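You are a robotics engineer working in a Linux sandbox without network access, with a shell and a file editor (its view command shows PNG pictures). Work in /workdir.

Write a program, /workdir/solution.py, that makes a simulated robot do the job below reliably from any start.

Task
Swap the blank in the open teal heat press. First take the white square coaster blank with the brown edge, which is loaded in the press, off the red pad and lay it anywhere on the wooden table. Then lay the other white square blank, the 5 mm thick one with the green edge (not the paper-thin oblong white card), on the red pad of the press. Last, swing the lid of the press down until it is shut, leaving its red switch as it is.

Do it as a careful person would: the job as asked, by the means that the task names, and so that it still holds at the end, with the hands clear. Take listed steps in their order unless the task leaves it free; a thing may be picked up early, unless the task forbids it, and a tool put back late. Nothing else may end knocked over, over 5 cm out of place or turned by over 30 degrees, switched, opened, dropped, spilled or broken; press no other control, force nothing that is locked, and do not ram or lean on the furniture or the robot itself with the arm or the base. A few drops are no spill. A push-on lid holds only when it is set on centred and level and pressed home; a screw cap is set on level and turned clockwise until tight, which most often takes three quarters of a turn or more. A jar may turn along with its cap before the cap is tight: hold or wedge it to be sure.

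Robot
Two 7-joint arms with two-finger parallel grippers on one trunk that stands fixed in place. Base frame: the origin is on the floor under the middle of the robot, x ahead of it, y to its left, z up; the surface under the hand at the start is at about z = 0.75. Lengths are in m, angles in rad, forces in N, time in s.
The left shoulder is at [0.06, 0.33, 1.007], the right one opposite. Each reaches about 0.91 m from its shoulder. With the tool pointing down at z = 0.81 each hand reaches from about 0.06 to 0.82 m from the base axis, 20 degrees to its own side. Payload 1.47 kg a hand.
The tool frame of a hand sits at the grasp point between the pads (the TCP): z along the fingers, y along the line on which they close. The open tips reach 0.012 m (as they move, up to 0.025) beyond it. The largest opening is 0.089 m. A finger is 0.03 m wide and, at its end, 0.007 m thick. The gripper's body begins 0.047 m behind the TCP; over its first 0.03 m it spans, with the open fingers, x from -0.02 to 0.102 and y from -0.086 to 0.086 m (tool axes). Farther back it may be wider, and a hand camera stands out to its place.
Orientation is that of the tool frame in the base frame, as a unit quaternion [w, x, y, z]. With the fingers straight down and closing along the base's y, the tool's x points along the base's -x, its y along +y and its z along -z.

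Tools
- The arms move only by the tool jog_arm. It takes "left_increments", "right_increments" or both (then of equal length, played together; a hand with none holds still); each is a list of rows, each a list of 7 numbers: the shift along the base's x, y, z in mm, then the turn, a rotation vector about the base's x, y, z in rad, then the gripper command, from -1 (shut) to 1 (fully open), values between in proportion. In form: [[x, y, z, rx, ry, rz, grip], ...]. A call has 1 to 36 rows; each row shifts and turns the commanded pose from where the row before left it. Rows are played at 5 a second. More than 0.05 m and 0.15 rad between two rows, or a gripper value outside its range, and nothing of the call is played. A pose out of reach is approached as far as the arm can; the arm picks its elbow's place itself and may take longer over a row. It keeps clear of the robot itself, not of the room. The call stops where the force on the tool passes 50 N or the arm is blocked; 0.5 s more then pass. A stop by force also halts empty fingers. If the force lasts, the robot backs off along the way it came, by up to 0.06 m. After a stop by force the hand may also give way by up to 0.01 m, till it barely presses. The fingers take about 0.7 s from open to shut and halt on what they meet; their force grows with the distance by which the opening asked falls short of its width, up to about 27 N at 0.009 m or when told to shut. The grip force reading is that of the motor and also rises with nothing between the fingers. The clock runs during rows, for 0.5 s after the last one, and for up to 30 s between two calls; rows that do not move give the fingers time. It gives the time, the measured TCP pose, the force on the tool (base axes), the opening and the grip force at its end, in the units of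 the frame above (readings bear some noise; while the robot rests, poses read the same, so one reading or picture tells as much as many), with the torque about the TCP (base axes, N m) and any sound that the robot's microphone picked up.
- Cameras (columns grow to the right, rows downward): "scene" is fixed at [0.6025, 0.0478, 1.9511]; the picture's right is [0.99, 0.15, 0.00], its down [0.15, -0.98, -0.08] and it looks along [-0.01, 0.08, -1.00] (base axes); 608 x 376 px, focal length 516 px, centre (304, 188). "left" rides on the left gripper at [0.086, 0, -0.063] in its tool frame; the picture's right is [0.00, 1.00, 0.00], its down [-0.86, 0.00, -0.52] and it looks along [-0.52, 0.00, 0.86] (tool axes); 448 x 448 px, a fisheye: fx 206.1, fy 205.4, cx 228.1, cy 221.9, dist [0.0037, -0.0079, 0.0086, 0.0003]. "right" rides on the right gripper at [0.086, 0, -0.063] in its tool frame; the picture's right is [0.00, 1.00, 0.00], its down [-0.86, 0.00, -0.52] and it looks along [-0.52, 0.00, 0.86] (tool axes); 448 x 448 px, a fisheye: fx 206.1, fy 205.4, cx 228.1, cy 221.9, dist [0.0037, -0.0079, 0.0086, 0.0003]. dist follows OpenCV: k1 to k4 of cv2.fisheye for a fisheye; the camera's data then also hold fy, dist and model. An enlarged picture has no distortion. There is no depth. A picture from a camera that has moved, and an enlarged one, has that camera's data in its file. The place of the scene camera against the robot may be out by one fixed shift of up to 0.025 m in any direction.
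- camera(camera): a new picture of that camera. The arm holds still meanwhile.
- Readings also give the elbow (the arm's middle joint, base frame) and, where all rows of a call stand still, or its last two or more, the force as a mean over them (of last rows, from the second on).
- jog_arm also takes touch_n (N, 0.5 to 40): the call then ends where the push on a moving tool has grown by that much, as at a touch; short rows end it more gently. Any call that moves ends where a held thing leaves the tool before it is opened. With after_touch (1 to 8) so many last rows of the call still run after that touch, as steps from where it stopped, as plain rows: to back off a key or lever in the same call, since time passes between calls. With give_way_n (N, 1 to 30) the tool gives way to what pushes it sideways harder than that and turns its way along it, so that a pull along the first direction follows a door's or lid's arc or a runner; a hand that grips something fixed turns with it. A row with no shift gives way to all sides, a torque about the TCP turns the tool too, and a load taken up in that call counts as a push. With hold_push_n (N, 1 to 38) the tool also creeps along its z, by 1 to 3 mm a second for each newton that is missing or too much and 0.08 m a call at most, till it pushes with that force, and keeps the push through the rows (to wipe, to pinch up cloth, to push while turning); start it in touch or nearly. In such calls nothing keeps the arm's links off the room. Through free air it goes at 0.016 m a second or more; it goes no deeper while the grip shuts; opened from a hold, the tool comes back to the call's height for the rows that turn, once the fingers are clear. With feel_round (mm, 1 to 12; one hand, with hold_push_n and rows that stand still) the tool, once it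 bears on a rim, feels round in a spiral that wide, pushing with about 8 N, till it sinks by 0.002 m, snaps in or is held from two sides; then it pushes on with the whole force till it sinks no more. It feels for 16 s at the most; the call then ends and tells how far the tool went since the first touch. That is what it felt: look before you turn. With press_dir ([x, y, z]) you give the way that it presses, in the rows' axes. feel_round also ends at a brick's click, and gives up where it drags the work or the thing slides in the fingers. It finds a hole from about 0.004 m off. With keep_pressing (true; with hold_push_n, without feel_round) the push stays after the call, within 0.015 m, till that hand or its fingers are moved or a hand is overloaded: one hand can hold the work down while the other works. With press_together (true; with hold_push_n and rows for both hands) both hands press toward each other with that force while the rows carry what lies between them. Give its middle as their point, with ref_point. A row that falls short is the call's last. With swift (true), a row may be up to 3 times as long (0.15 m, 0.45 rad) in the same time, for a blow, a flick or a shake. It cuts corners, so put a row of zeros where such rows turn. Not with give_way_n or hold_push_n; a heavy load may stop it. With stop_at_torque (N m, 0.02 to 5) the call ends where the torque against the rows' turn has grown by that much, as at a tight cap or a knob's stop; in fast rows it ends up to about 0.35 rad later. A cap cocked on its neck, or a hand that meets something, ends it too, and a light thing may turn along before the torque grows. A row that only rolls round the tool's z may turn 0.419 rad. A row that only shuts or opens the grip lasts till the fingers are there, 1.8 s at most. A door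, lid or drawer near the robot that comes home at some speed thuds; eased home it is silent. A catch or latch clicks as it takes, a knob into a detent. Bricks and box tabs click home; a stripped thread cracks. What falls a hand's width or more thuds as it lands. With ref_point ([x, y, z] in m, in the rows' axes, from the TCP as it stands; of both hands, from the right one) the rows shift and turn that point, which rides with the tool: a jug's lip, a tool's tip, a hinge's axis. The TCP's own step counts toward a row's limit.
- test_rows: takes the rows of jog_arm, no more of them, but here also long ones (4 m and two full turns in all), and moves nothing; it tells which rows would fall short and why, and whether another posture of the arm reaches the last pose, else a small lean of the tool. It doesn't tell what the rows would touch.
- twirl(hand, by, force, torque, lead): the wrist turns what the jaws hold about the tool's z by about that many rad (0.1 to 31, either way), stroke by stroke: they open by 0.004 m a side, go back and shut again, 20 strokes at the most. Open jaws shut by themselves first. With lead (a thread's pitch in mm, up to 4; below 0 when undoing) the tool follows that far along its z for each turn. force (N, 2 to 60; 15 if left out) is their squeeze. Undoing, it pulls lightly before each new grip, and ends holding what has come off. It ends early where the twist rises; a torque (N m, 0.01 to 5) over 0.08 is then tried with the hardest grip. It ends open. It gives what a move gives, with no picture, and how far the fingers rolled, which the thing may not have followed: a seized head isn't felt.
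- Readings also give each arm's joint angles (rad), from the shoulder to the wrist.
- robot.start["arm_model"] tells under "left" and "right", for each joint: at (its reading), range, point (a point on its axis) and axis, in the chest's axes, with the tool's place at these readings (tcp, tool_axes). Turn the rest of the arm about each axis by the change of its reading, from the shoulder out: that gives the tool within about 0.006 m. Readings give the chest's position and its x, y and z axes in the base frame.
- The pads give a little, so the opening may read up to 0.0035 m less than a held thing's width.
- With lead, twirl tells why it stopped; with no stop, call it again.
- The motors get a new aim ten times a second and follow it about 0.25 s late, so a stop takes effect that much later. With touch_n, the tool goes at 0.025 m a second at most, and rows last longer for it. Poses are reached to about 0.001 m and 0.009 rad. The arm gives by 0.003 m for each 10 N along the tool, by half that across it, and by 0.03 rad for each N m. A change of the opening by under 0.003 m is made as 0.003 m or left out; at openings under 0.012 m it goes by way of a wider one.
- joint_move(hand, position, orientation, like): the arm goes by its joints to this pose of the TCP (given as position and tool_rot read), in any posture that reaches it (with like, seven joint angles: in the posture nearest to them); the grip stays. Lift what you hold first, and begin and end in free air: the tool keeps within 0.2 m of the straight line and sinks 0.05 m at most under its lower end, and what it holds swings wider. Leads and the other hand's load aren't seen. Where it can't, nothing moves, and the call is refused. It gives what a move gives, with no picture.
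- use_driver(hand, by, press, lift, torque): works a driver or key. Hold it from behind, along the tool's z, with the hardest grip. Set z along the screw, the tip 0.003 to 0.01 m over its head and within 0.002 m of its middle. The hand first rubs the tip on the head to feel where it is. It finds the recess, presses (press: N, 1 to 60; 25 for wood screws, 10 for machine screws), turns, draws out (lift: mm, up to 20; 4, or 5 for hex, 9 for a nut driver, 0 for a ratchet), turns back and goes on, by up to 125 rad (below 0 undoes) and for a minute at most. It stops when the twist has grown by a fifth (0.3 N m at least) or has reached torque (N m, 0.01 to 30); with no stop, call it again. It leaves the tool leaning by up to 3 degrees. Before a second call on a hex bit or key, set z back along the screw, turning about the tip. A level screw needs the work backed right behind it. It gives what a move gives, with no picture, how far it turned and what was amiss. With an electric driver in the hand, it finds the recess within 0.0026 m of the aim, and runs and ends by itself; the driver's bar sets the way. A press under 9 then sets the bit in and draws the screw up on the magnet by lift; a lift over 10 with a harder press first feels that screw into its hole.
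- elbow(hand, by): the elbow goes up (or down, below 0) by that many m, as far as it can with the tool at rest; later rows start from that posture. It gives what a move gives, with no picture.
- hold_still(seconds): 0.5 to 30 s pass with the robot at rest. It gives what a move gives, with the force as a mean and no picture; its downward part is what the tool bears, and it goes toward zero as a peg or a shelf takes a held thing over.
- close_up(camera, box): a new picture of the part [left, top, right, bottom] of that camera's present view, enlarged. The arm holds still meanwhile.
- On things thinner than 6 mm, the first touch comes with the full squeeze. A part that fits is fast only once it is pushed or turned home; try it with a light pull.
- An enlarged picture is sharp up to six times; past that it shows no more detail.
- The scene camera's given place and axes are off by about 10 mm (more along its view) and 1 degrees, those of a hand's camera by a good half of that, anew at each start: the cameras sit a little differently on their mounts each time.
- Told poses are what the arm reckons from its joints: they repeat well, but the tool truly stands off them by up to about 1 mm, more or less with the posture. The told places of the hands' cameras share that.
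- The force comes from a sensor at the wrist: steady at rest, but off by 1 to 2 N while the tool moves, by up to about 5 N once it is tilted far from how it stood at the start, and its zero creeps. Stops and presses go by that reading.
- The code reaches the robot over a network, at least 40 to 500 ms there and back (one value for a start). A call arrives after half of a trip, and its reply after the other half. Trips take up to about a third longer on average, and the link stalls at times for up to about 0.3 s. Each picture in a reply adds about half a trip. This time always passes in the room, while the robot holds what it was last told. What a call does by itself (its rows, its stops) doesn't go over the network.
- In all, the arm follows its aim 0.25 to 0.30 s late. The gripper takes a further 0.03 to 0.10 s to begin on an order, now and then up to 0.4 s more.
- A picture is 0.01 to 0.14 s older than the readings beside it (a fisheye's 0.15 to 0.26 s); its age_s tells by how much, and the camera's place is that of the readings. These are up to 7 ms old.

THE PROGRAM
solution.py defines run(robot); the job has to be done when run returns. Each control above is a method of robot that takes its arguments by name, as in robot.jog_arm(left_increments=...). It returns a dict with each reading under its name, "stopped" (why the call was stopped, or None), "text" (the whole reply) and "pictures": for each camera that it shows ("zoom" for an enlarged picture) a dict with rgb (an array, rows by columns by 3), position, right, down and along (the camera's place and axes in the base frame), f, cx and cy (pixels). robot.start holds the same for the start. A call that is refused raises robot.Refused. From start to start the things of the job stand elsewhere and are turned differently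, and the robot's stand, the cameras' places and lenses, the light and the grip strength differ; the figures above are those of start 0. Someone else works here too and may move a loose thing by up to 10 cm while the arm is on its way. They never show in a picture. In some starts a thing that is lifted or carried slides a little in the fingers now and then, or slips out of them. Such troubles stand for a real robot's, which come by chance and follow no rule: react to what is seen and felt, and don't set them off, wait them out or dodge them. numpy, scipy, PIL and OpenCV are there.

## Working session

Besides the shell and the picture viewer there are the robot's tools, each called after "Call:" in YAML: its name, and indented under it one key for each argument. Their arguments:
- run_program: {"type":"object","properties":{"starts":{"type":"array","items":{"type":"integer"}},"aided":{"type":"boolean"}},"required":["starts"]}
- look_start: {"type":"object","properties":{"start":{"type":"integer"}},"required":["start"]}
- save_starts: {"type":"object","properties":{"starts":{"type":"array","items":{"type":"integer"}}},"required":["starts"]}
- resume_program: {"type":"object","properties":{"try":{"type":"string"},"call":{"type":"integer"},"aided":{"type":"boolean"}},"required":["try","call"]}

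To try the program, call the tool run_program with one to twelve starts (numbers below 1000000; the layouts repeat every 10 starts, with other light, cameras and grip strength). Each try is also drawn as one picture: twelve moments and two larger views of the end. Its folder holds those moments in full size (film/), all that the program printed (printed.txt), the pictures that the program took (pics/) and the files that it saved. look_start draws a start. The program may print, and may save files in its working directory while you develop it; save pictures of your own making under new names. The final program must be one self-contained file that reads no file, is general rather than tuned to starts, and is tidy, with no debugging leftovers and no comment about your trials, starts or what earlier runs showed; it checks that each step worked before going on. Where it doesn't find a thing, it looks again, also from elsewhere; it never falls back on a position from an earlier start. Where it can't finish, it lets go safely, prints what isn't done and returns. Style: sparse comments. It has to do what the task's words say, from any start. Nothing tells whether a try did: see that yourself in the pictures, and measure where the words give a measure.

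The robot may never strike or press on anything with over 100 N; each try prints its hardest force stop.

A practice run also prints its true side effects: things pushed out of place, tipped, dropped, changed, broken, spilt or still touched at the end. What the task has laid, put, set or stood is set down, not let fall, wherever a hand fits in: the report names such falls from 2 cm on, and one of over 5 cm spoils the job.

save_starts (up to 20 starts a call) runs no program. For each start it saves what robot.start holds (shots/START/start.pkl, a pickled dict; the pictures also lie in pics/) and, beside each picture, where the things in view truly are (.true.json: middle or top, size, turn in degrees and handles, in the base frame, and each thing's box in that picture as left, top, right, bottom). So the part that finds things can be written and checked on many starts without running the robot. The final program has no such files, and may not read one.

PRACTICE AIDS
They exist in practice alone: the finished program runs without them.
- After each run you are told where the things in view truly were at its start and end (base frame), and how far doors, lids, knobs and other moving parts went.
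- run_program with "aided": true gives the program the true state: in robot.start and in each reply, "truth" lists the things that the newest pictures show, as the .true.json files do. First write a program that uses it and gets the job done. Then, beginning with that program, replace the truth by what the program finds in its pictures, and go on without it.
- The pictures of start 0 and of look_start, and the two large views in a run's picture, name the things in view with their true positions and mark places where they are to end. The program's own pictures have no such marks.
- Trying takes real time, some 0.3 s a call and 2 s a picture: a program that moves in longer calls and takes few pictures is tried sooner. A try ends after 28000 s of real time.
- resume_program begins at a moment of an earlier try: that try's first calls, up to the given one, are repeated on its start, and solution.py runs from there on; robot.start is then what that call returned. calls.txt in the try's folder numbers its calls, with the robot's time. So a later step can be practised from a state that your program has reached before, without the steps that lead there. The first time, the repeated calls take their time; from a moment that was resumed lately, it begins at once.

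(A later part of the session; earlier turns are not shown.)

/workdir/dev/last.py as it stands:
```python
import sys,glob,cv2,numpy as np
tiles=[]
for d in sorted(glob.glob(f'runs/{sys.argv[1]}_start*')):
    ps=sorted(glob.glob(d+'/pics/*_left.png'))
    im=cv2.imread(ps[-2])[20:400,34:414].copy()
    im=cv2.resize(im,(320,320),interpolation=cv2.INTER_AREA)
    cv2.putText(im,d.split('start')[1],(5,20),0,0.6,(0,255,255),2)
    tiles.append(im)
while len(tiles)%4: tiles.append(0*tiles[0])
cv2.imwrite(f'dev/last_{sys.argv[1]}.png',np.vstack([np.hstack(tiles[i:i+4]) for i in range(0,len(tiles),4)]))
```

View /workdir/dev/last_017.png

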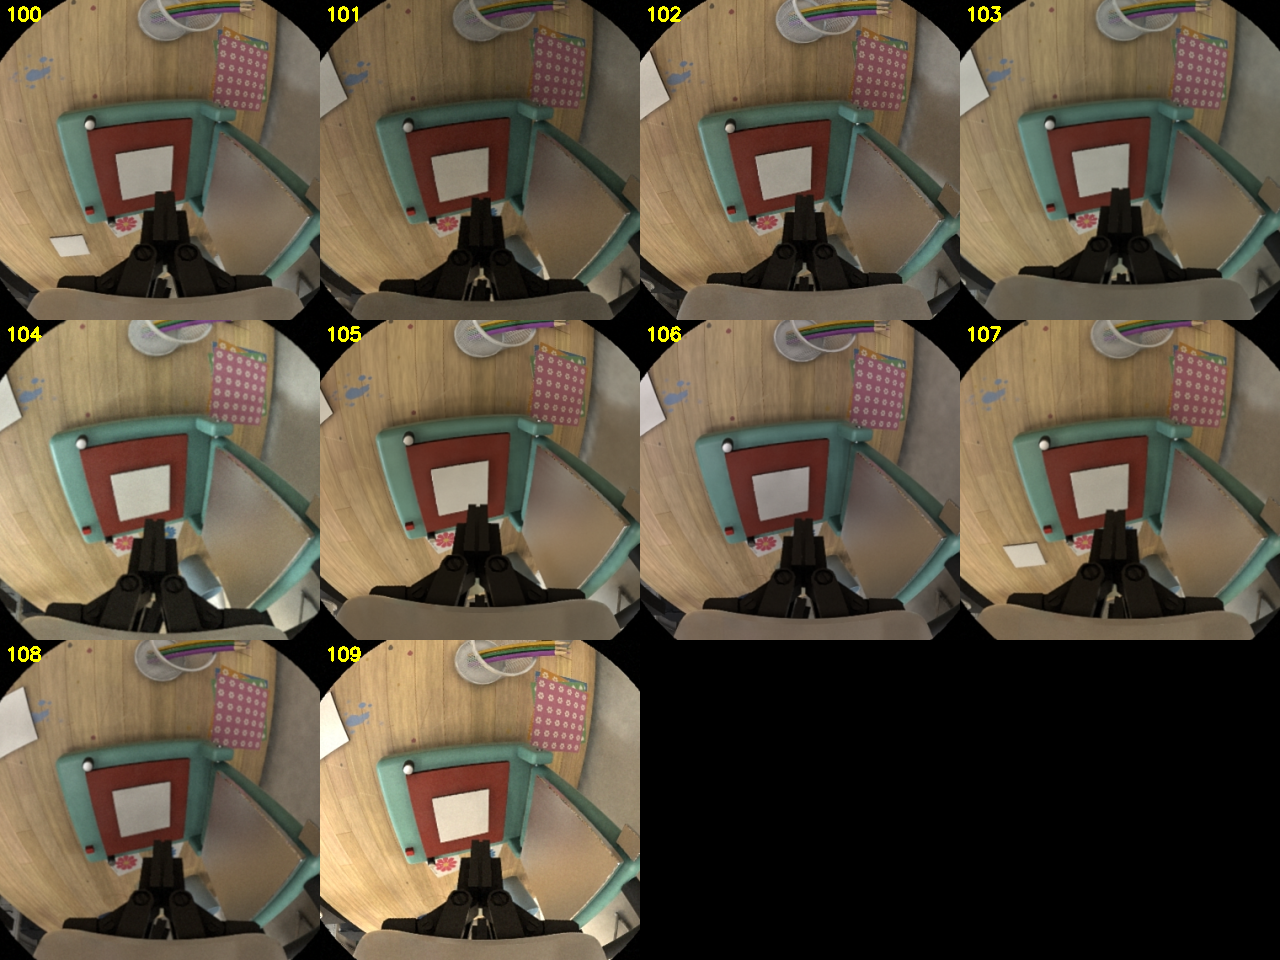

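View /workdir/runs/017_start100/film.png

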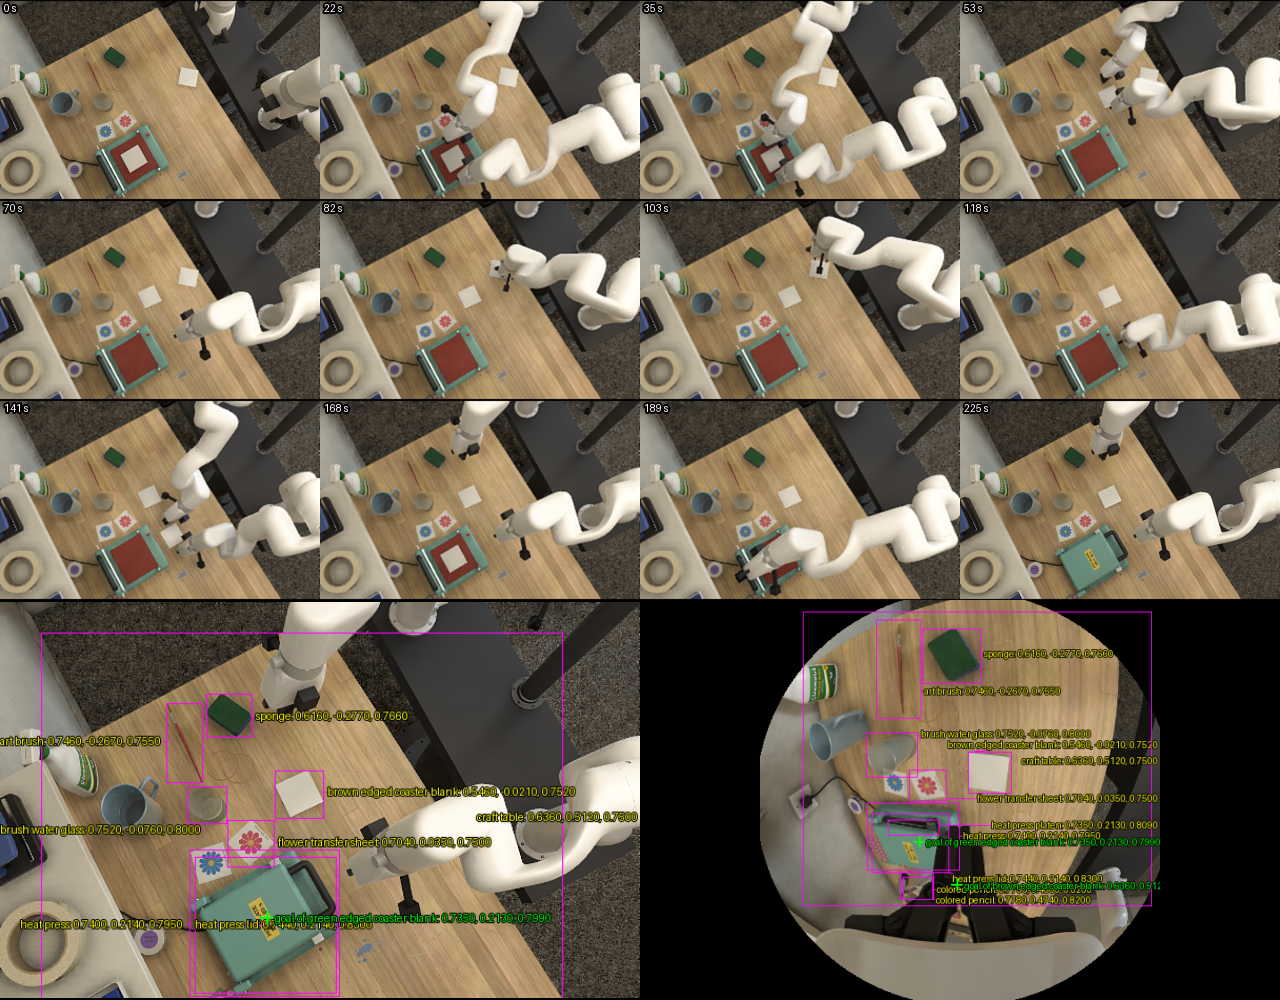

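Call:
run_program:
  starts: [2310,4721,8132,15643,27054,39465,51876,64287,76698,89109,412340,735518]

```text
start 2310: the program ran to its end; ended at 236 s after 168 calls; force stops 0; side effects: none; picture: runs/018_start2310/film.png
truly, at the start (base frame, m): brown edged coaster blank middle [0.736, 0.213, 0.802], turned -176.0 degrees; craft table top [0.636, 0.512, 0.75], turned -176.0 degrees; green edged coaster blank middle [0.329, -0.025, 0.752], turned 143.0 degrees; heat press pad top [0.736, 0.213, 0.799], turned -176.0 degrees; heat press lid middle [0.837, 0.221, 0.93], turned to 79.9 degrees (shut -1.0, open 80.0)
truly, at the end (base frame, m): brown edged coaster blank middle [0.546, -0.023, 0.752], turned 178.0 degrees; craft table top [0.636, 0.512, 0.75], turned -176.0 degrees; heat press pad top [0.736, 0.213, 0.799], turned -176.0 degrees; heat press lid middle [0.744, 0.214, 0.83], turned to -0.1 degrees (shut -1.0, open 80.0); heat press switch middle [0.633, 0.146, 0.798], slid to 0.0 (shut 0.0, open 0.016); heat press platen middle [0.736, 0.213, 0.809], turned to 0.1 degrees (shut -2.0, open 2.0); sponge middle [0.616, -0.277, 0.766]; brush water glass middle [0.752, -0.076, 0.8], turned -176.0 degrees; heat press middle [0.741, 0.214, 0.795], turned -176.0 degrees; flower transfer sheet middle [0.704, 0.035, 0.75], turned -72.0 degrees; art brush middle [0.746, -0.267, 0.755], turned -91.0 degrees; colored pencil middle [0.779, 0.46, 0.82], turned 180.0 degrees; colored pencil middle [0.779, 0.467, 0.82], turned -176.0 degrees
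truly, parts that move: heat press lid turns from -1 (shut) to 80 (open) degrees: 79.9 at the start, -0.1 to 80 on the way, -0.1 at the end; heat press platen turns from -2 (shut) to 2 (open) degrees: -0 at the start, -0.1 to 0.1 on the way, 0.1 at the end; heat press switch slides from 0 (shut) to 16 (open) mm: 0 at the start, 0 to 0 on the way, 0 at the end
The blanks are swapped and the lid is shut.

start 4721: the program ran to its end; ended at 202 s after 144 calls; force stops 0; side effects: none; picture: runs/018_start4721/film.png
truly, at the start (base frame, m): brown edged coaster blank middle [0.765, 0.144, 0.802], turned -179.0 degrees; craft table top [0.684, 0.448, 0.75], turned -179.0 degrees; green edged coaster blank middle [0.344, -0.154, 0.752], turned -128.0 degrees; heat press pad top [0.765, 0.144, 0.799], turned -179.0 degrees; heat press lid middle [0.866, 0.146, 0.93], turned to 79.9 degrees (shut -1.0, open 80.0)
truly, at the end (base frame, m): brown edged coaster blank middle [0.538, 0.323, 0.752], turned -165.0 degrees; craft table top [0.684, 0.448, 0.75], turned -179.0 degrees; heat press pad top [0.765, 0.144, 0.799], turned -179.0 degrees; heat press lid middle [0.774, 0.144, 0.83], turned to -0.1 degrees (shut -1.0, open 80.0); heat press switch middle [0.659, 0.083, 0.798], slid to 0.0 (shut 0.0, open 0.016); heat press platen middle [0.765, 0.144, 0.809], turned to 0.1 degrees (shut -2.0, open 2.0); brush water glass middle [0.764, -0.146, 0.8], turned -179.0 degrees; flower transfer sheet middle [0.722, -0.031, 0.75], turned -75.0 degrees; sponge middle [0.616, -0.338, 0.766]; heat press middle [0.77, 0.144, 0.795], turned -179.0 degrees; glue stick middle [0.625, 0.522, 0.798], turned -179.0 degrees; colored pencil middle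 [0.823, 0.388, 0.82], turned 176.0 degrees; colored pencil middle [0.823, 0.395, 0.82], turned -179.0 degrees; colored pencil middle [0.822, 0.402, 0.82], turned -175.0 degrees; pen pot middle [0.806, 0.395, 0.799], turned -179.0 degrees
truly, parts that move: heat press lid turns from -1 (shut) to 80 (open) degrees: 79.9 at the start, -0.1 to 80 on the way, -0.1 at the end; heat press switch slides from 0 (shut) to 16 (open) mm: 0 at the start, 0 to 0 on the way, 0 at the end; heat press platen turns from -2 (shut) to 2 (open) degrees: -0 at the start, -0.1 to 0.1 on the way, 0.1 at the end
The blanks are swapped and the lid is shut.

start 8132: the program ran to its end; ended at 203 s after 124 calls; force stops 0; side effects: none; picture: runs/018_start8132/film.png
truly, at the start (base frame, m): brown edged coaster blank middle [0.742, 0.125, 0.802], turned 180.0 degrees; craft table top [0.668, 0.43, 0.75], turned 180.0 degrees; green edged coaster blank middle [0.513, -0.114, 0.752], turned -162.0 degrees; heat press pad top [0.742, 0.125, 0.799], turned 180.0 degrees; heat press lid middle [0.844, 0.124, 0.93], turned to 79.9 degrees (shut -1.0, open 80.0)
truly, at the end (base frame, m): brown edged coaster blank middle [0.518, 0.307, 0.752], turned -166.0 degrees; craft table top [0.668, 0.43, 0.75], turned 180.0 degrees; heat press pad top [0.742, 0.125, 0.799], turned 180.0 degrees; heat press lid middle [0.751, 0.125, 0.83], turned to -0.1 degrees (shut -1.0, open 80.0); heat press switch middle [0.635, 0.066, 0.798], slid to 0.0 (shut 0.0, open 0.016); heat press platen middle [0.742, 0.125, 0.809], turned to 0.1 degrees (shut -2.0, open 2.0); brush water glass middle [0.735, -0.165, 0.8], turned 180.0 degrees; flower transfer sheet middle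 [0.696, -0.05, 0.75], turned -76.0 degrees; heat press middle [0.747, 0.125, 0.795], turned 180.0 degrees; sponge middle [0.583, -0.354, 0.766]; glue stick middle [0.61, 0.506, 0.798], turned 180.0 degrees; colored pencil middle [0.805, 0.367, 0.82], turned 175.0 degrees; colored pencil middle [0.806, 0.374, 0.82], turned 180.0 degrees; colored pencil middle [0.806, 0.382, 0.82], turned -176.0 degrees; pen pot middle [0.789, 0.374, 0.799], turned 180.0 degrees; flower transfer sheet middle [0.801, -0.056, 0.75], turned -103.0 degrees
truly, parts that move: heat press lid turns from -1 (shut) to 80 (open) degrees: 79.9 at the start, -0.1 to 80 on the way, -0.1 at the end; heat press switch slides from 0 (shut) to 16 (open) mm: 0 at the start, 0 to 0 on the way, 0 at the end; heat press platen turns from -2 (shut) to 2 (open) degrees: -0 at the start, -0.1 to 0.1 on the way, 0.1 at the end; hole punch lever turns from 0 (shut) to 16 (open) degrees: -0 at the start, -0 to -0 on the way, -0 at the end
The blanks are swapped and the lid is shut.

start 15643: the program ran to its end; ended at 254 s after 174 calls; force stops 0; side effects: none; picture: runs/018_start15643/film.png
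truly, at the start (base frame, m): brown edged coaster blank middle [0.782, 0.067, 0.802], turned 177.0 degrees; craft table top [0.719, 0.375, 0.75], turned 177.0 degrees; green edged coaster blank middle [0.616, -0.133, 0.752], turned 97.0 degrees; heat press pad top [0.782, 0.067, 0.799], turned 177.0 degrees; heat press lid middle [0.883, 0.062, 0.93], turned to 79.9 degrees (shut -1.0, open 80.0)
truly, at the end (base frame, m): brown edged coaster blank middle [0.565, 0.258, 0.752], turned -168.0 degrees; craft table top [0.719, 0.375, 0.75], turned 177.0 degrees; heat press pad top [0.782, 0.067, 0.799], turned 177.0 degrees; heat press lid middle [0.791, 0.066, 0.83], turned to -0.1 degrees (shut -1.0, open 80.0); heat press switch middle [0.673, 0.012, 0.798], slid to 0.0 (shut 0.0, open 0.016); flower transfer sheet middle [0.729, -0.106, 0.75], turned -79.0 degrees; brush water glass middle [0.764, -0.222, 0.8], turned 177.0 degrees; glue stick middle [0.664, 0.453, 0.798], turned 177.0 degrees; heat press platen middle [0.782, 0.067, 0.809], turned to 0.1 degrees (shut -2.0, open 2.0); heat press middle [0.787, 0.067, 0.795], turned 177.0 degrees; colored pencil middle [0.854, 0.307, 0.82], turned 173.0 degrees; sponge middle [0.606, -0.406, 0.766]; colored pencil middle [0.855, 0.314, 0.82], turned 177.0 degrees; colored pencil middle [0.855, 0.321, 0.82], turned -178.0 degrees; pen pot middle [0.838, 0.315, 0.799], turned 177.0 degrees
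truly, parts that move: heat press lid turns from -1 (shut) to 80 (open) degrees: 79.9 at the start, -0.1 to 80 on the way, -0.1 at the end; heat press switch slides from 0 (shut) to 16 (open) mm: 0 at the start, 0 to 0 on the way, 0 at the end; heat press platen turns from -2 (shut) to 2 (open) degrees: -0 at the start, -0.1 to 0.1 on the way, 0.1 at the end
The blanks are swapped and the lid is shut.

start 27054: the program ran to its end; ended at 279 s after 168 calls; force stops 0; side effects: none; picture: runs/018_start27054/film.png
truly, at the start (base frame, m): brown edged coaster blank middle [0.794, 0.145, 0.802], turned -176.0 degrees; craft table top [0.695, 0.444, 0.75], turned -176.0 degrees; green edged coaster blank middle [0.403, -0.19, 0.752], turned -10.0 degrees; heat press pad top [0.794, 0.145, 0.799], turned -176.0 degrees; heat press lid middle [0.895, 0.153, 0.93], turned to 79.9 degrees (shut -1.0, open 80.0)
truly, at the end (base frame, m): brown edged coaster blank middle [0.556, 0.311, 0.752], turned -166.0 degrees; craft table top [0.695, 0.444, 0.75], turned -176.0 degrees; heat press pad top [0.794, 0.145, 0.799], turned -176.0 degrees; heat press lid middle [0.803, 0.146, 0.83], turned to -0.1 degrees (shut -1.0, open 80.0); heat press switch middle [0.692, 0.078, 0.798], slid to 0.0 (shut 0.0, open 0.016); heat press platen middle [0.794, 0.145, 0.809], turned to 0.1 degrees (shut -2.0, open 2.0); brush water glass middle [0.81, -0.144, 0.8], turned -176.0 degrees; flower transfer sheet middle [0.762, -0.033, 0.75], turned -72.0 degrees; heat press middle [0.799, 0.146, 0.795], turned -176.0 degrees; sponge middle [0.674, -0.345, 0.766]; glue stick middle [0.632, 0.514, 0.798], turned -176.0 degrees; colored pencil middle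 [0.838, 0.392, 0.82], turned 180.0 degrees
truly, parts that move: heat press lid turns from -1 (shut) to 80 (open) degrees: 79.9 at the start, -0.1 to 80 on the way, -0.1 at the end; heat press switch slides from 0 (shut) to 16 (open) mm: 0 at the start, 0 to 0 on the way, 0 at the end; heat press platen turns from -2 (shut) to 2 (open) degrees: -0 at the start, -0.2 to 0.1 on the way, 0.1 at the end
The blanks are swapped and the lid is shut.

start 39465: the program ran to its end; ended at 189 s after 124 calls; force stops 0; side effects: none; picture: runs/018_start39465/film.png
truly, at the start (base frame, m): brown edged coaster blank middle [0.766, 0.063, 0.802], turned 174.0 degrees; craft table top [0.722, 0.375, 0.75], turned 174.0 degrees; green edged coaster blank middle [0.453, 0.005, 0.752], turned -76.0 degrees; heat press pad top [0.766, 0.063, 0.799], turned 174.0 degrees; heat press lid middle [0.867, 0.052, 0.93], turned to 79.9 degrees (shut -1.0, open 80.0)
truly, at the end (base frame, m): brown edged coaster blank middle [0.559, 0.256, 0.752], turned -168.0 degrees; craft table top [0.722, 0.375, 0.75], turned 174.0 degrees; heat press pad top [0.767, 0.063, 0.799], turned 174.0 degrees; heat press lid middle [0.775, 0.062, 0.83], turned to -0.1 degrees (shut -1.0, open 80.0); heat press switch middle [0.654, 0.015, 0.798], slid to 0.0 (shut 0.0, open 0.016); brush water glass middle [0.73, -0.225, 0.8], turned 174.0 degrees; flower transfer sheet middle [0.703, -0.106, 0.75], turned -82.0 degrees; heat press platen middle [0.767, 0.063, 0.809], turned to 0.1 degrees (shut -2.0, open 2.0); glue stick middle [0.673, 0.456, 0.798], turned 174.0 degrees; heat press middle [0.771, 0.063, 0.795], turned 174.0 degrees; sponge middle [0.561, -0.397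, 0.766]; colored pencil middle [0.853, 0.298, 0.82], turned 169.0 degrees; colored pencil middle [0.855, 0.305, 0.82], turned 174.0 degrees; colored pencil middle [0.855, 0.313, 0.82], turned 178.0 degrees; flower transfer sheet middle [0.807, -0.122, 0.75], turned -109.0 degrees; pen pot middle [0.838, 0.307, 0.799], turned 174.0 degrees
truly, parts that move: heat press lid turns from -1 (shut) to 80 (open) degrees: 79.9 at the start, -0.1 to 80 on the way, -0.1 at the end; heat press platen turns from -2 (shut) to 2 (open) degrees: -0 at the start, -0.1 to 0.1 on the way, 0.1 at the end; heat press switch slides from 0 (shut) to 16 (open) mm: 0 at the start, 0 to 0 on the way, 0 at the end
The blanks are swapped and the lid is shut.

start 51876: the program ran to its end; ended at 180 s after 125 calls; force stops 0; side effects: none; picture: runs/018_start51876/film.png
truly, at the start (base frame, m): brown edged coaster blank middle [0.784, 0.138, 0.802], turned -179.0 degrees; craft table top [0.702, 0.442, 0.75], turned -179.0 degrees; green edged coaster blank middle [0.548, 0.079, 0.752], turned -63.0 degrees; heat press pad top [0.784, 0.138, 0.799], turned -179.0 degrees; heat press lid middle [0.885, 0.14, 0.93], turned to 79.9 degrees (shut -1.0, open 80.0)
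truly, at the end (base frame, m): brown edged coaster blank middle [0.555, 0.316, 0.752], turned -166.0 degrees; craft table top [0.702, 0.442, 0.75], turned -179.0 degrees; heat press pad top [0.784, 0.138, 0.799], turned -179.0 degrees; heat press lid middle [0.792, 0.138, 0.83], turned to -0.1 degrees (shut -1.0, open 80.0); heat press switch middle [0.677, 0.077, 0.798], slid to 0.0 (shut 0.0, open 0.016); heat press platen middle [0.784, 0.138, 0.809], turned to 0.1 degrees (shut -2.0, open 2.0); brush water glass middle [0.783, -0.152, 0.8], turned -179.0 degrees; flower transfer sheet middle [0.741, -0.037, 0.75], turned -75.0 degrees; sponge middle [0.636, -0.344, 0.766]; heat press middle [0.789, 0.138, 0.795], turned -179.0 degrees; glue stick middle [0.643, 0.516, 0.798], turned -179.0 degrees; colored pencil middle [0.841, 0.382, 0.82], turned 176.0 degrees; colored pencil middle [0.842, 0.389, 0.82], turned -179.0 degrees
truly, parts that move: heat press lid turns from -1 (shut) to 80 (open) degrees: 79.9 at the start, -0.1 to 80 on the way, -0.1 at the end; heat press platen turns from -2 (shut) to 2 (open) degrees: -0 at the start, -0.1 to 0.1 on the way, 0.1 at the end; heat press switch slides from 0 (shut) to 16 (open) mm: 0 at the start, 0 to 0 on the way, 0 at the end
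The blanks are swapped and the lid is shut.

start 64287: the program ran to its end; ended at 176 s after 124 calls; force stops 0; side effects: none; picture: runs/018_start64287/film.png
truly, at the start (base frame, m): brown edged coaster blank middle [0.73, 0.153, 0.802], turned -177.0 degrees; craft table top [0.639, 0.454, 0.75], turned -177.0 degrees; green edged coaster blank middle [0.377, 0.195, 0.752], turned -125.0 degrees; heat press pad top [0.73, 0.153, 0.799], turned -177.0 degrees; heat press lid middle [0.831, 0.157, 0.93], turned to 79.9 degrees (shut -1.0, open 80.0)
truly, at the end (base frame, m): brown edged coaster blank middle [0.533, -0.033, 0.752], turned 178.0 degrees; craft table top [0.639, 0.454, 0.75], turned -177.0 degrees; heat press pad top [0.73, 0.153, 0.799], turned -177.0 degrees; heat press lid middle [0.739, 0.153, 0.83], turned to -0.1 degrees (shut -1.0, open 80.0); heat press switch middle [0.626, 0.088, 0.798], slid to 0.0 (shut 0.0, open 0.016); heat press platen middle [0.73, 0.153, 0.809], turned to 0.1 degrees (shut -2.0, open 2.0); brush water glass middle [0.738, -0.137, 0.8], turned -177.0 degrees; heat press middle [0.735, 0.153, 0.795], turned -177.0 degrees; flower transfer sheet middle [0.693, -0.024, 0.75], turned -73.0 degrees; sponge middle [0.597, -0.334, 0.766]; colored pencil middle [0.78, 0.398, 0.82], turned 178.0 degrees; colored pencil middle [0.78, 0.405, 0.82], turned -177.0 degrees; colored pencil middle [0.779, 0.412, 0.82], turned -173.0 degrees; pen pot middle [0.763, 0.404, 0.799], turned -177.0 degrees; glue stick middle [0.578, 0.526, 0.798], turned -177.0 degrees; flower transfer sheet middle [0.798, -0.024, 0.75], turned -100.0 degrees
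truly, parts that move: heat press lid turns from -1 (shut) to 80 (open) degrees: 79.9 at the start, -0.1 to 80 on the way, -0.1 at the end; heat press switch slides from 0 (shut) to 16 (open) mm: 0 at the start, 0 to 0 on the way, 0 at the end; heat press platen turns from -2 (shut) to 2 (open) degrees: -0 at the start, -0.1 to 0.1 on the way, 0.1 at the end
The blanks are swapped and the lid is shut.

start 76698: the program ran to its end; ended at 263 s after 176 calls; force stops 0; side effects: none; picture: runs/018_start76698/film.png
truly, at the start (base frame, m): brown edged coaster blank middle [0.787, 0.175, 0.802], turned -174.0 degrees; craft table top [0.676, 0.469, 0.75], turned -174.0 degrees; green edged coaster blank middle [0.491, -0.059, 0.752], turned 18.0 degrees; heat press pad top [0.787, 0.175, 0.799], turned -174.0 degrees; heat press lid middle [0.888, 0.186, 0.93], turned to 79.9 degrees (shut -1.0, open 80.0)
truly, at the end (base frame, m): brown edged coaster blank middle [0.543, 0.329, 0.752], turned -164.0 degrees; craft table top [0.676, 0.469, 0.75], turned -174.0 degrees; heat press pad top [0.787, 0.175, 0.799], turned -174.0 degrees; heat press lid middle [0.796, 0.175, 0.83], turned to -0.1 degrees (shut -1.0, open 80.0); heat press platen middle [0.787, 0.175, 0.809], turned to 0.1 degrees (shut -2.0, open 2.0); sponge middle [0.687, -0.32, 0.766]; heat press middle [0.792, 0.175, 0.795], turned -174.0 degrees; brush water glass middle [0.814, -0.114, 0.8], turned -174.0 degrees; flower transfer sheet middle [0.762, -0.004, 0.75], turned -70.0 degrees; glue stick middle [0.61, 0.537, 0.798], turned -174.0 degrees; colored pencil middle [0.82, 0.422, 0.82], turned -178.0 degrees
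truly, parts that move: heat press lid turns from -1 (shut) to 80 (open) degrees: 79.9 at the start, -0.1 to 80 on the way, -0.1 at the end; heat press switch slides from 0 (shut) to 16 (open) mm: 0 at the start, 0 to 0 on the way, 0 at the end; heat press platen turns from -2 (shut) to 2 (open) degrees: -0 at the start, -0.1 to 0.1 on the way, 0.1 at the end; hole punch lever turns from 0 (shut) to 16 (open) degrees: -0 at the start, -0 to -0 on the way, -0 at the end
The blanks are swapped and the lid is shut.

start 89109: the program ran to its end; ended at 228 s after 168 calls; force stops 0; side effects: none; picture: runs/018_start89109/film.png
truly, at the start (base frame, m): brown edged coaster blank middle [0.734, -0.063, 0.802], turned 174.0 degrees; craft table top [0.69, 0.248, 0.75], turned 174.0 degrees; green edged coaster blank middle [0.457, -0.1, 0.752], turned -53.0 degrees; heat press pad top [0.734, -0.063, 0.799], turned 174.0 degrees; heat press lid middle [0.835, -0.074, 0.93], turned to 79.9 degrees (shut -1.0, open 80.0)
truly, at the end (base frame, m): brown edged coaster blank middle [0.531, 0.137, 0.752], turned -173.0 degrees; craft table top [0.69, 0.248, 0.75], turned 174.0 degrees; heat press pad top [0.734, -0.063, 0.799], turned 174.0 degrees; heat press lid middle [0.743, -0.064, 0.83], turned to -0.1 degrees (shut -1.0, open 80.0); glue stick middle [0.641, 0.329, 0.798], turned 174.0 degrees; heat press platen middle [0.734, -0.063, 0.809], turned to 0.1 degrees (shut -2.0, open 2.0); heat press middle [0.739, -0.064, 0.795], turned 174.0 degrees; flower transfer sheet middle [0.671, -0.233, 0.75], turned -82.0 degrees; colored pencil middle [0.821, 0.171, 0.82], turned 169.0 degrees; colored pencil middle [0.823, 0.186,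 0.82], turned 178.0 degrees; colored pencil middle [0.822, 0.178, 0.82], turned 174.0 degrees; pen pot middle [0.806, 0.18, 0.799], turned 174.0 degrees; brush water glass middle [0.698, -0.351, 0.8], turned 174.0 degrees; blank card middle [0.634, 0.45, 0.75], turned -108.0 degrees; flower transfer sheet middle [0.775, -0.249, 0.75], turned -109.0 degrees; rubber stamp middle [0.753, 0.437, 0.789], turned -124.0 degrees
truly, parts that move: heat press lid turns from -1 (shut) to 80 (open) degrees: 79.9 at the start, -0.1 to 80 on the way, -0.1 at the end; heat press switch slides from 0 (shut) to 16 (open) mm: 0 at the start, 0 to 0 on the way, 0 at the end; heat press platen turns from -2 (shut) to 2 (open) degrees: -0 at the start, -0.1 to 0.1 on the way, 0.1 at the end
The blanks are swapped and the lid is shut.

start 412340: the program ran to its end; ended at 242 s after 168 calls; force stops 0; side effects: none; picture: runs/018_start412340/film.png
truly, at the start (base frame, m): brown edged coaster blank middle [0.736, 0.213, 0.802], turned -176.0 degrees; craft table top [0.636, 0.512, 0.75], turned -176.0 degrees; green edged coaster blank middle [0.329, -0.025, 0.752], turned 143.0 degrees; heat press pad top [0.736, 0.213, 0.799], turned -176.0 degrees; heat press lid middle [0.837, 0.221, 0.93], turned to 79.9 degrees (shut -1.0, open 80.0)
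truly, at the end (base frame, m): brown edged coaster blank middle [0.546, -0.019, 0.752], turned 180.0 degrees; craft table top [0.636, 0.512, 0.75], turned -176.0 degrees; heat press pad top [0.735, 0.213, 0.799], turned -176.0 degrees; heat press lid middle [0.744, 0.214, 0.83], turned to -0.1 degrees (shut -1.0, open 80.0); heat press switch middle [0.633, 0.146, 0.798], slid to 0.0 (shut 0.0, open 0.016); heat press platen middle [0.736, 0.213, 0.809], turned to 0.1 degrees (shut -2.0, open 2.0); sponge middle [0.616, -0.277, 0.766]; brush water glass middle [0.752, -0.076, 0.8], turned -176.0 degrees; heat press middle [0.74, 0.214, 0.795], turned -176.0 degrees; flower transfer sheet middle [0.704, 0.035, 0.75], turned -72.0 degrees; art brush middle [0.746, -0.267, 0.755], turned -91.0 degrees; colored pencil middle [0.779, 0.46, 0.82], turned 180.0 degrees; colored pencil middle [0.779, 0.467, 0.82], turned -176.0 degrees; colored pencil middle [0.778, 0.474, 0.82], turned -171.0 degrees
truly, parts that move: heat press lid turns from -1 (shut) to 80 (open) degrees: 79.9 at the start, -0.1 to 79.9 on the way, -0.1 at the end; heat press platen turns from -2 (shut) to 2 (open) degrees: -0 at the start, -0.1 to 0.1 on the way, 0.1 at the end; heat press switch slides from 0 (shut) to 16 (open) mm: 0 at the start, 0 to 0 on the way, 0 at the end
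The blanks are swapped and the lid is shut.

start 735518: the program ran to its end; ended at 262 s after 176 calls; force stops 0; side effects: none; picture: runs/018_start735518/film.png
truly, at the start (base frame, m): brown edged coaster blank middle [0.787, 0.175, 0.802], turned -174.0 degrees; craft table top [0.676, 0.469, 0.75], turned -174.0 degrees; green edged coaster blank middle [0.491, -0.059, 0.752], turned 18.0 degrees; heat press pad top [0.787, 0.175, 0.799], turned -174.0 degrees; heat press lid middle [0.888, 0.186, 0.93], turned to 79.9 degrees (shut -1.0, open 80.0)
truly, at the end (base frame, m): brown edged coaster blank middle [0.544, 0.332, 0.752], turned -165.0 degrees; craft table top [0.676, 0.469, 0.75], turned -174.0 degrees; heat press pad top [0.787, 0.174, 0.799], turned -174.0 degrees; heat press lid middle [0.796, 0.175, 0.83], turned to -0.1 degrees (shut -1.0, open 80.0); heat press platen middle [0.787, 0.174, 0.809], turned to 0.1 degrees (shut -2.0, open 2.0); sponge middle [0.687, -0.32, 0.766]; heat press middle [0.792, 0.175, 0.795], turned -174.0 degrees; brush water glass middle [0.814, -0.114, 0.8], turned -174.0 degrees; flower transfer sheet middle [0.762, -0.004, 0.75], turned -70.0 degrees; glue stick middle [0.61, 0.537, 0.798], turned -174.0 degrees; colored pencil middle [0.82, 0.422, 0.82], turned -178.0 degrees
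truly, parts that move: heat press lid turns from -1 (shut) to 80 (open) degrees: 79.9 at the start, -0.1 to 80 on the way, -0.1 at the end; heat press switch slides from 0 (shut) to 16 (open) mm: 0 at the start, 0 to 0 on the way, 0 at the end; heat press platen turns from -2 (shut) to 2 (open) degrees: -0 at the start, -0.2 to 0.1 on the way, 0.1 at the end; hole punch lever turns from 0 (shut) to 16 (open) degrees: -0 at the start, -0 to -0 on the way, -0 at the end
The blanks are swapped and the lid is shut.
```

```bash
cd /workdir && python3 dev/last.py 018; md5sum solution.py runs/018_start2310/solution.py; python3 - <<'E'
import cv2,numpy as np
for name,ss in (('a',[2310,27054]),('b',[89109,412340]),('c',[15643,4721]),('d',[76698,735518])):
    cv2.imwrite(f'dev/films_018{name}.png',np.vstack([cv2.imread(f'runs/018_start{s}/film.png')[:600] for s in ss]))
E
for s in 2310 27054 89109 412340 15643 4721 76698 735518; do echo -n "$s: "; awk '{c=substr($4,1,1); if($4=="joint_move")c="M"; if($4=="test_rows")c=" T"int($2)":"; printf "%s",c}' runs/018_start$s/calls.txt; echo; done
```

```text
65e00be4f08fee0b3eaad4a5c609a8fc  solution.py
65e00be4f08fee0b3eaad4a5c609a8fc  runs/018_start2310/solution.py
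2310: jMMjMMhccjhcc T23:jjhccjjjMMhccjhccjMMj T54:jhcjjhcjjjjjMMhccjhcc T83:jjhccjjjjhccjjjjjjjjjjMMhccjMMj T122:jhcjjhcjjjjjMMhccjhcc T154:jjhccjjjjhccjjjjjjjjjjMMhccjhccjMMjjjjjjjjjjjjjjjjjMMhcc
27054: jMMjMMhccjhcc T26:jjhccjjjMMhccjhccjMMj T61:jhcjjhcjjjjjMMhccjhcc T96:jjhccjjjjhccjjjjjjjjjjMMhccjMMj T144:jhcjjhcjjjjjMMhccjhcc T181:jjhccjjjjhccjjjjjjjjjjMMhccjhccjMMjjjjjjjjjjjjjjjjjMMhcc
89109: jMMjMMhccjhcc T23:jjhccjjjMMhccjhccjMMj T51:jhcjjhcjjjjjMMhccjhcc T79:jjhccjjjjhccjjjjjjjjjjMMhccjMMj T116:jhcjjhcjjjjjMMhccjhcc T144:jjhccjjjjhccjjjjjjjjjjMMhccjhccjMMjjjjjjjjjjjjjjjjjMMhcc
412340: jMMjMMhccjhcc T23:jjhccjjjMMhccjhccjMMj T51:jhcjjhcjjjjjMMhccjhcc T80:jjhccjjjjhccjjjjjjjjjjMMhccjMMj T122:jhcjjhcjjjjjMMhccjhcc T154:jjhccjjjjhccjjjjjjjjjjMMhccjhccjMMjjjjjjjjjjjjjjjjjMMhcc
15643: jMMjMMhccjhcc T23:jjhccjjjMMhccjMMhccjhccjMMj T61:jhcjjhcjjjjjMMhccjhcc T92:jjhccjjjjhccjjjjjjjjjjMMhccjMMj T131:jhcjjhcjjjjjMMhccjhcc T163:jjhccjjjjhccjjjjjjjjjjMMhccjhccjMMjjjjjjjjjjjjjjjjjMMhcc
4721: jMMjMMhccjhcc T23:jjhccjjjjhccjjjjjjjjjjMMhccjMMj T60:jhcjjhcjjjMMhccjMMj T84:jhcjjhcjjjjjMMhccjhcc T114:jjhccjjjjhccjjjjjjjjjjMMhccjhccjMMjjjjjjjjjjjjjjjjjMMhcc
76698: jMMjMMhccjhccjMMj T32:jhcjjhcjjjjjMMhccjhcc T61:jjhccjjjjhccjjjjjjjjjjMMhccjMMj T102:jhcjjhcjjjjjMMhccjhcc T134:jjhccjjjjhccjjjjjjjjjjMMhccjhccjMMj T183:jhcjjhcjjjjjMMhccjhccjMMjjjjjjjjjjjjjjjjjMMhcc
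735518: jMMjMMhccjhccjMMj T32:jhcjjhcjjjjjMMhccjhcc T64:jjhccjjjjhccjjjjjjjjjjMMhccjMMj T107:jhcjjhcjjjjjMMhccjhcc T138:jjhccjjjjhccjjjjjjjjjjMMhccjhccjMMj T185:jhcjjhcjjjjjMMhccjhccjMMjjjjjjjjjjjjjjjjjMMhcc
```

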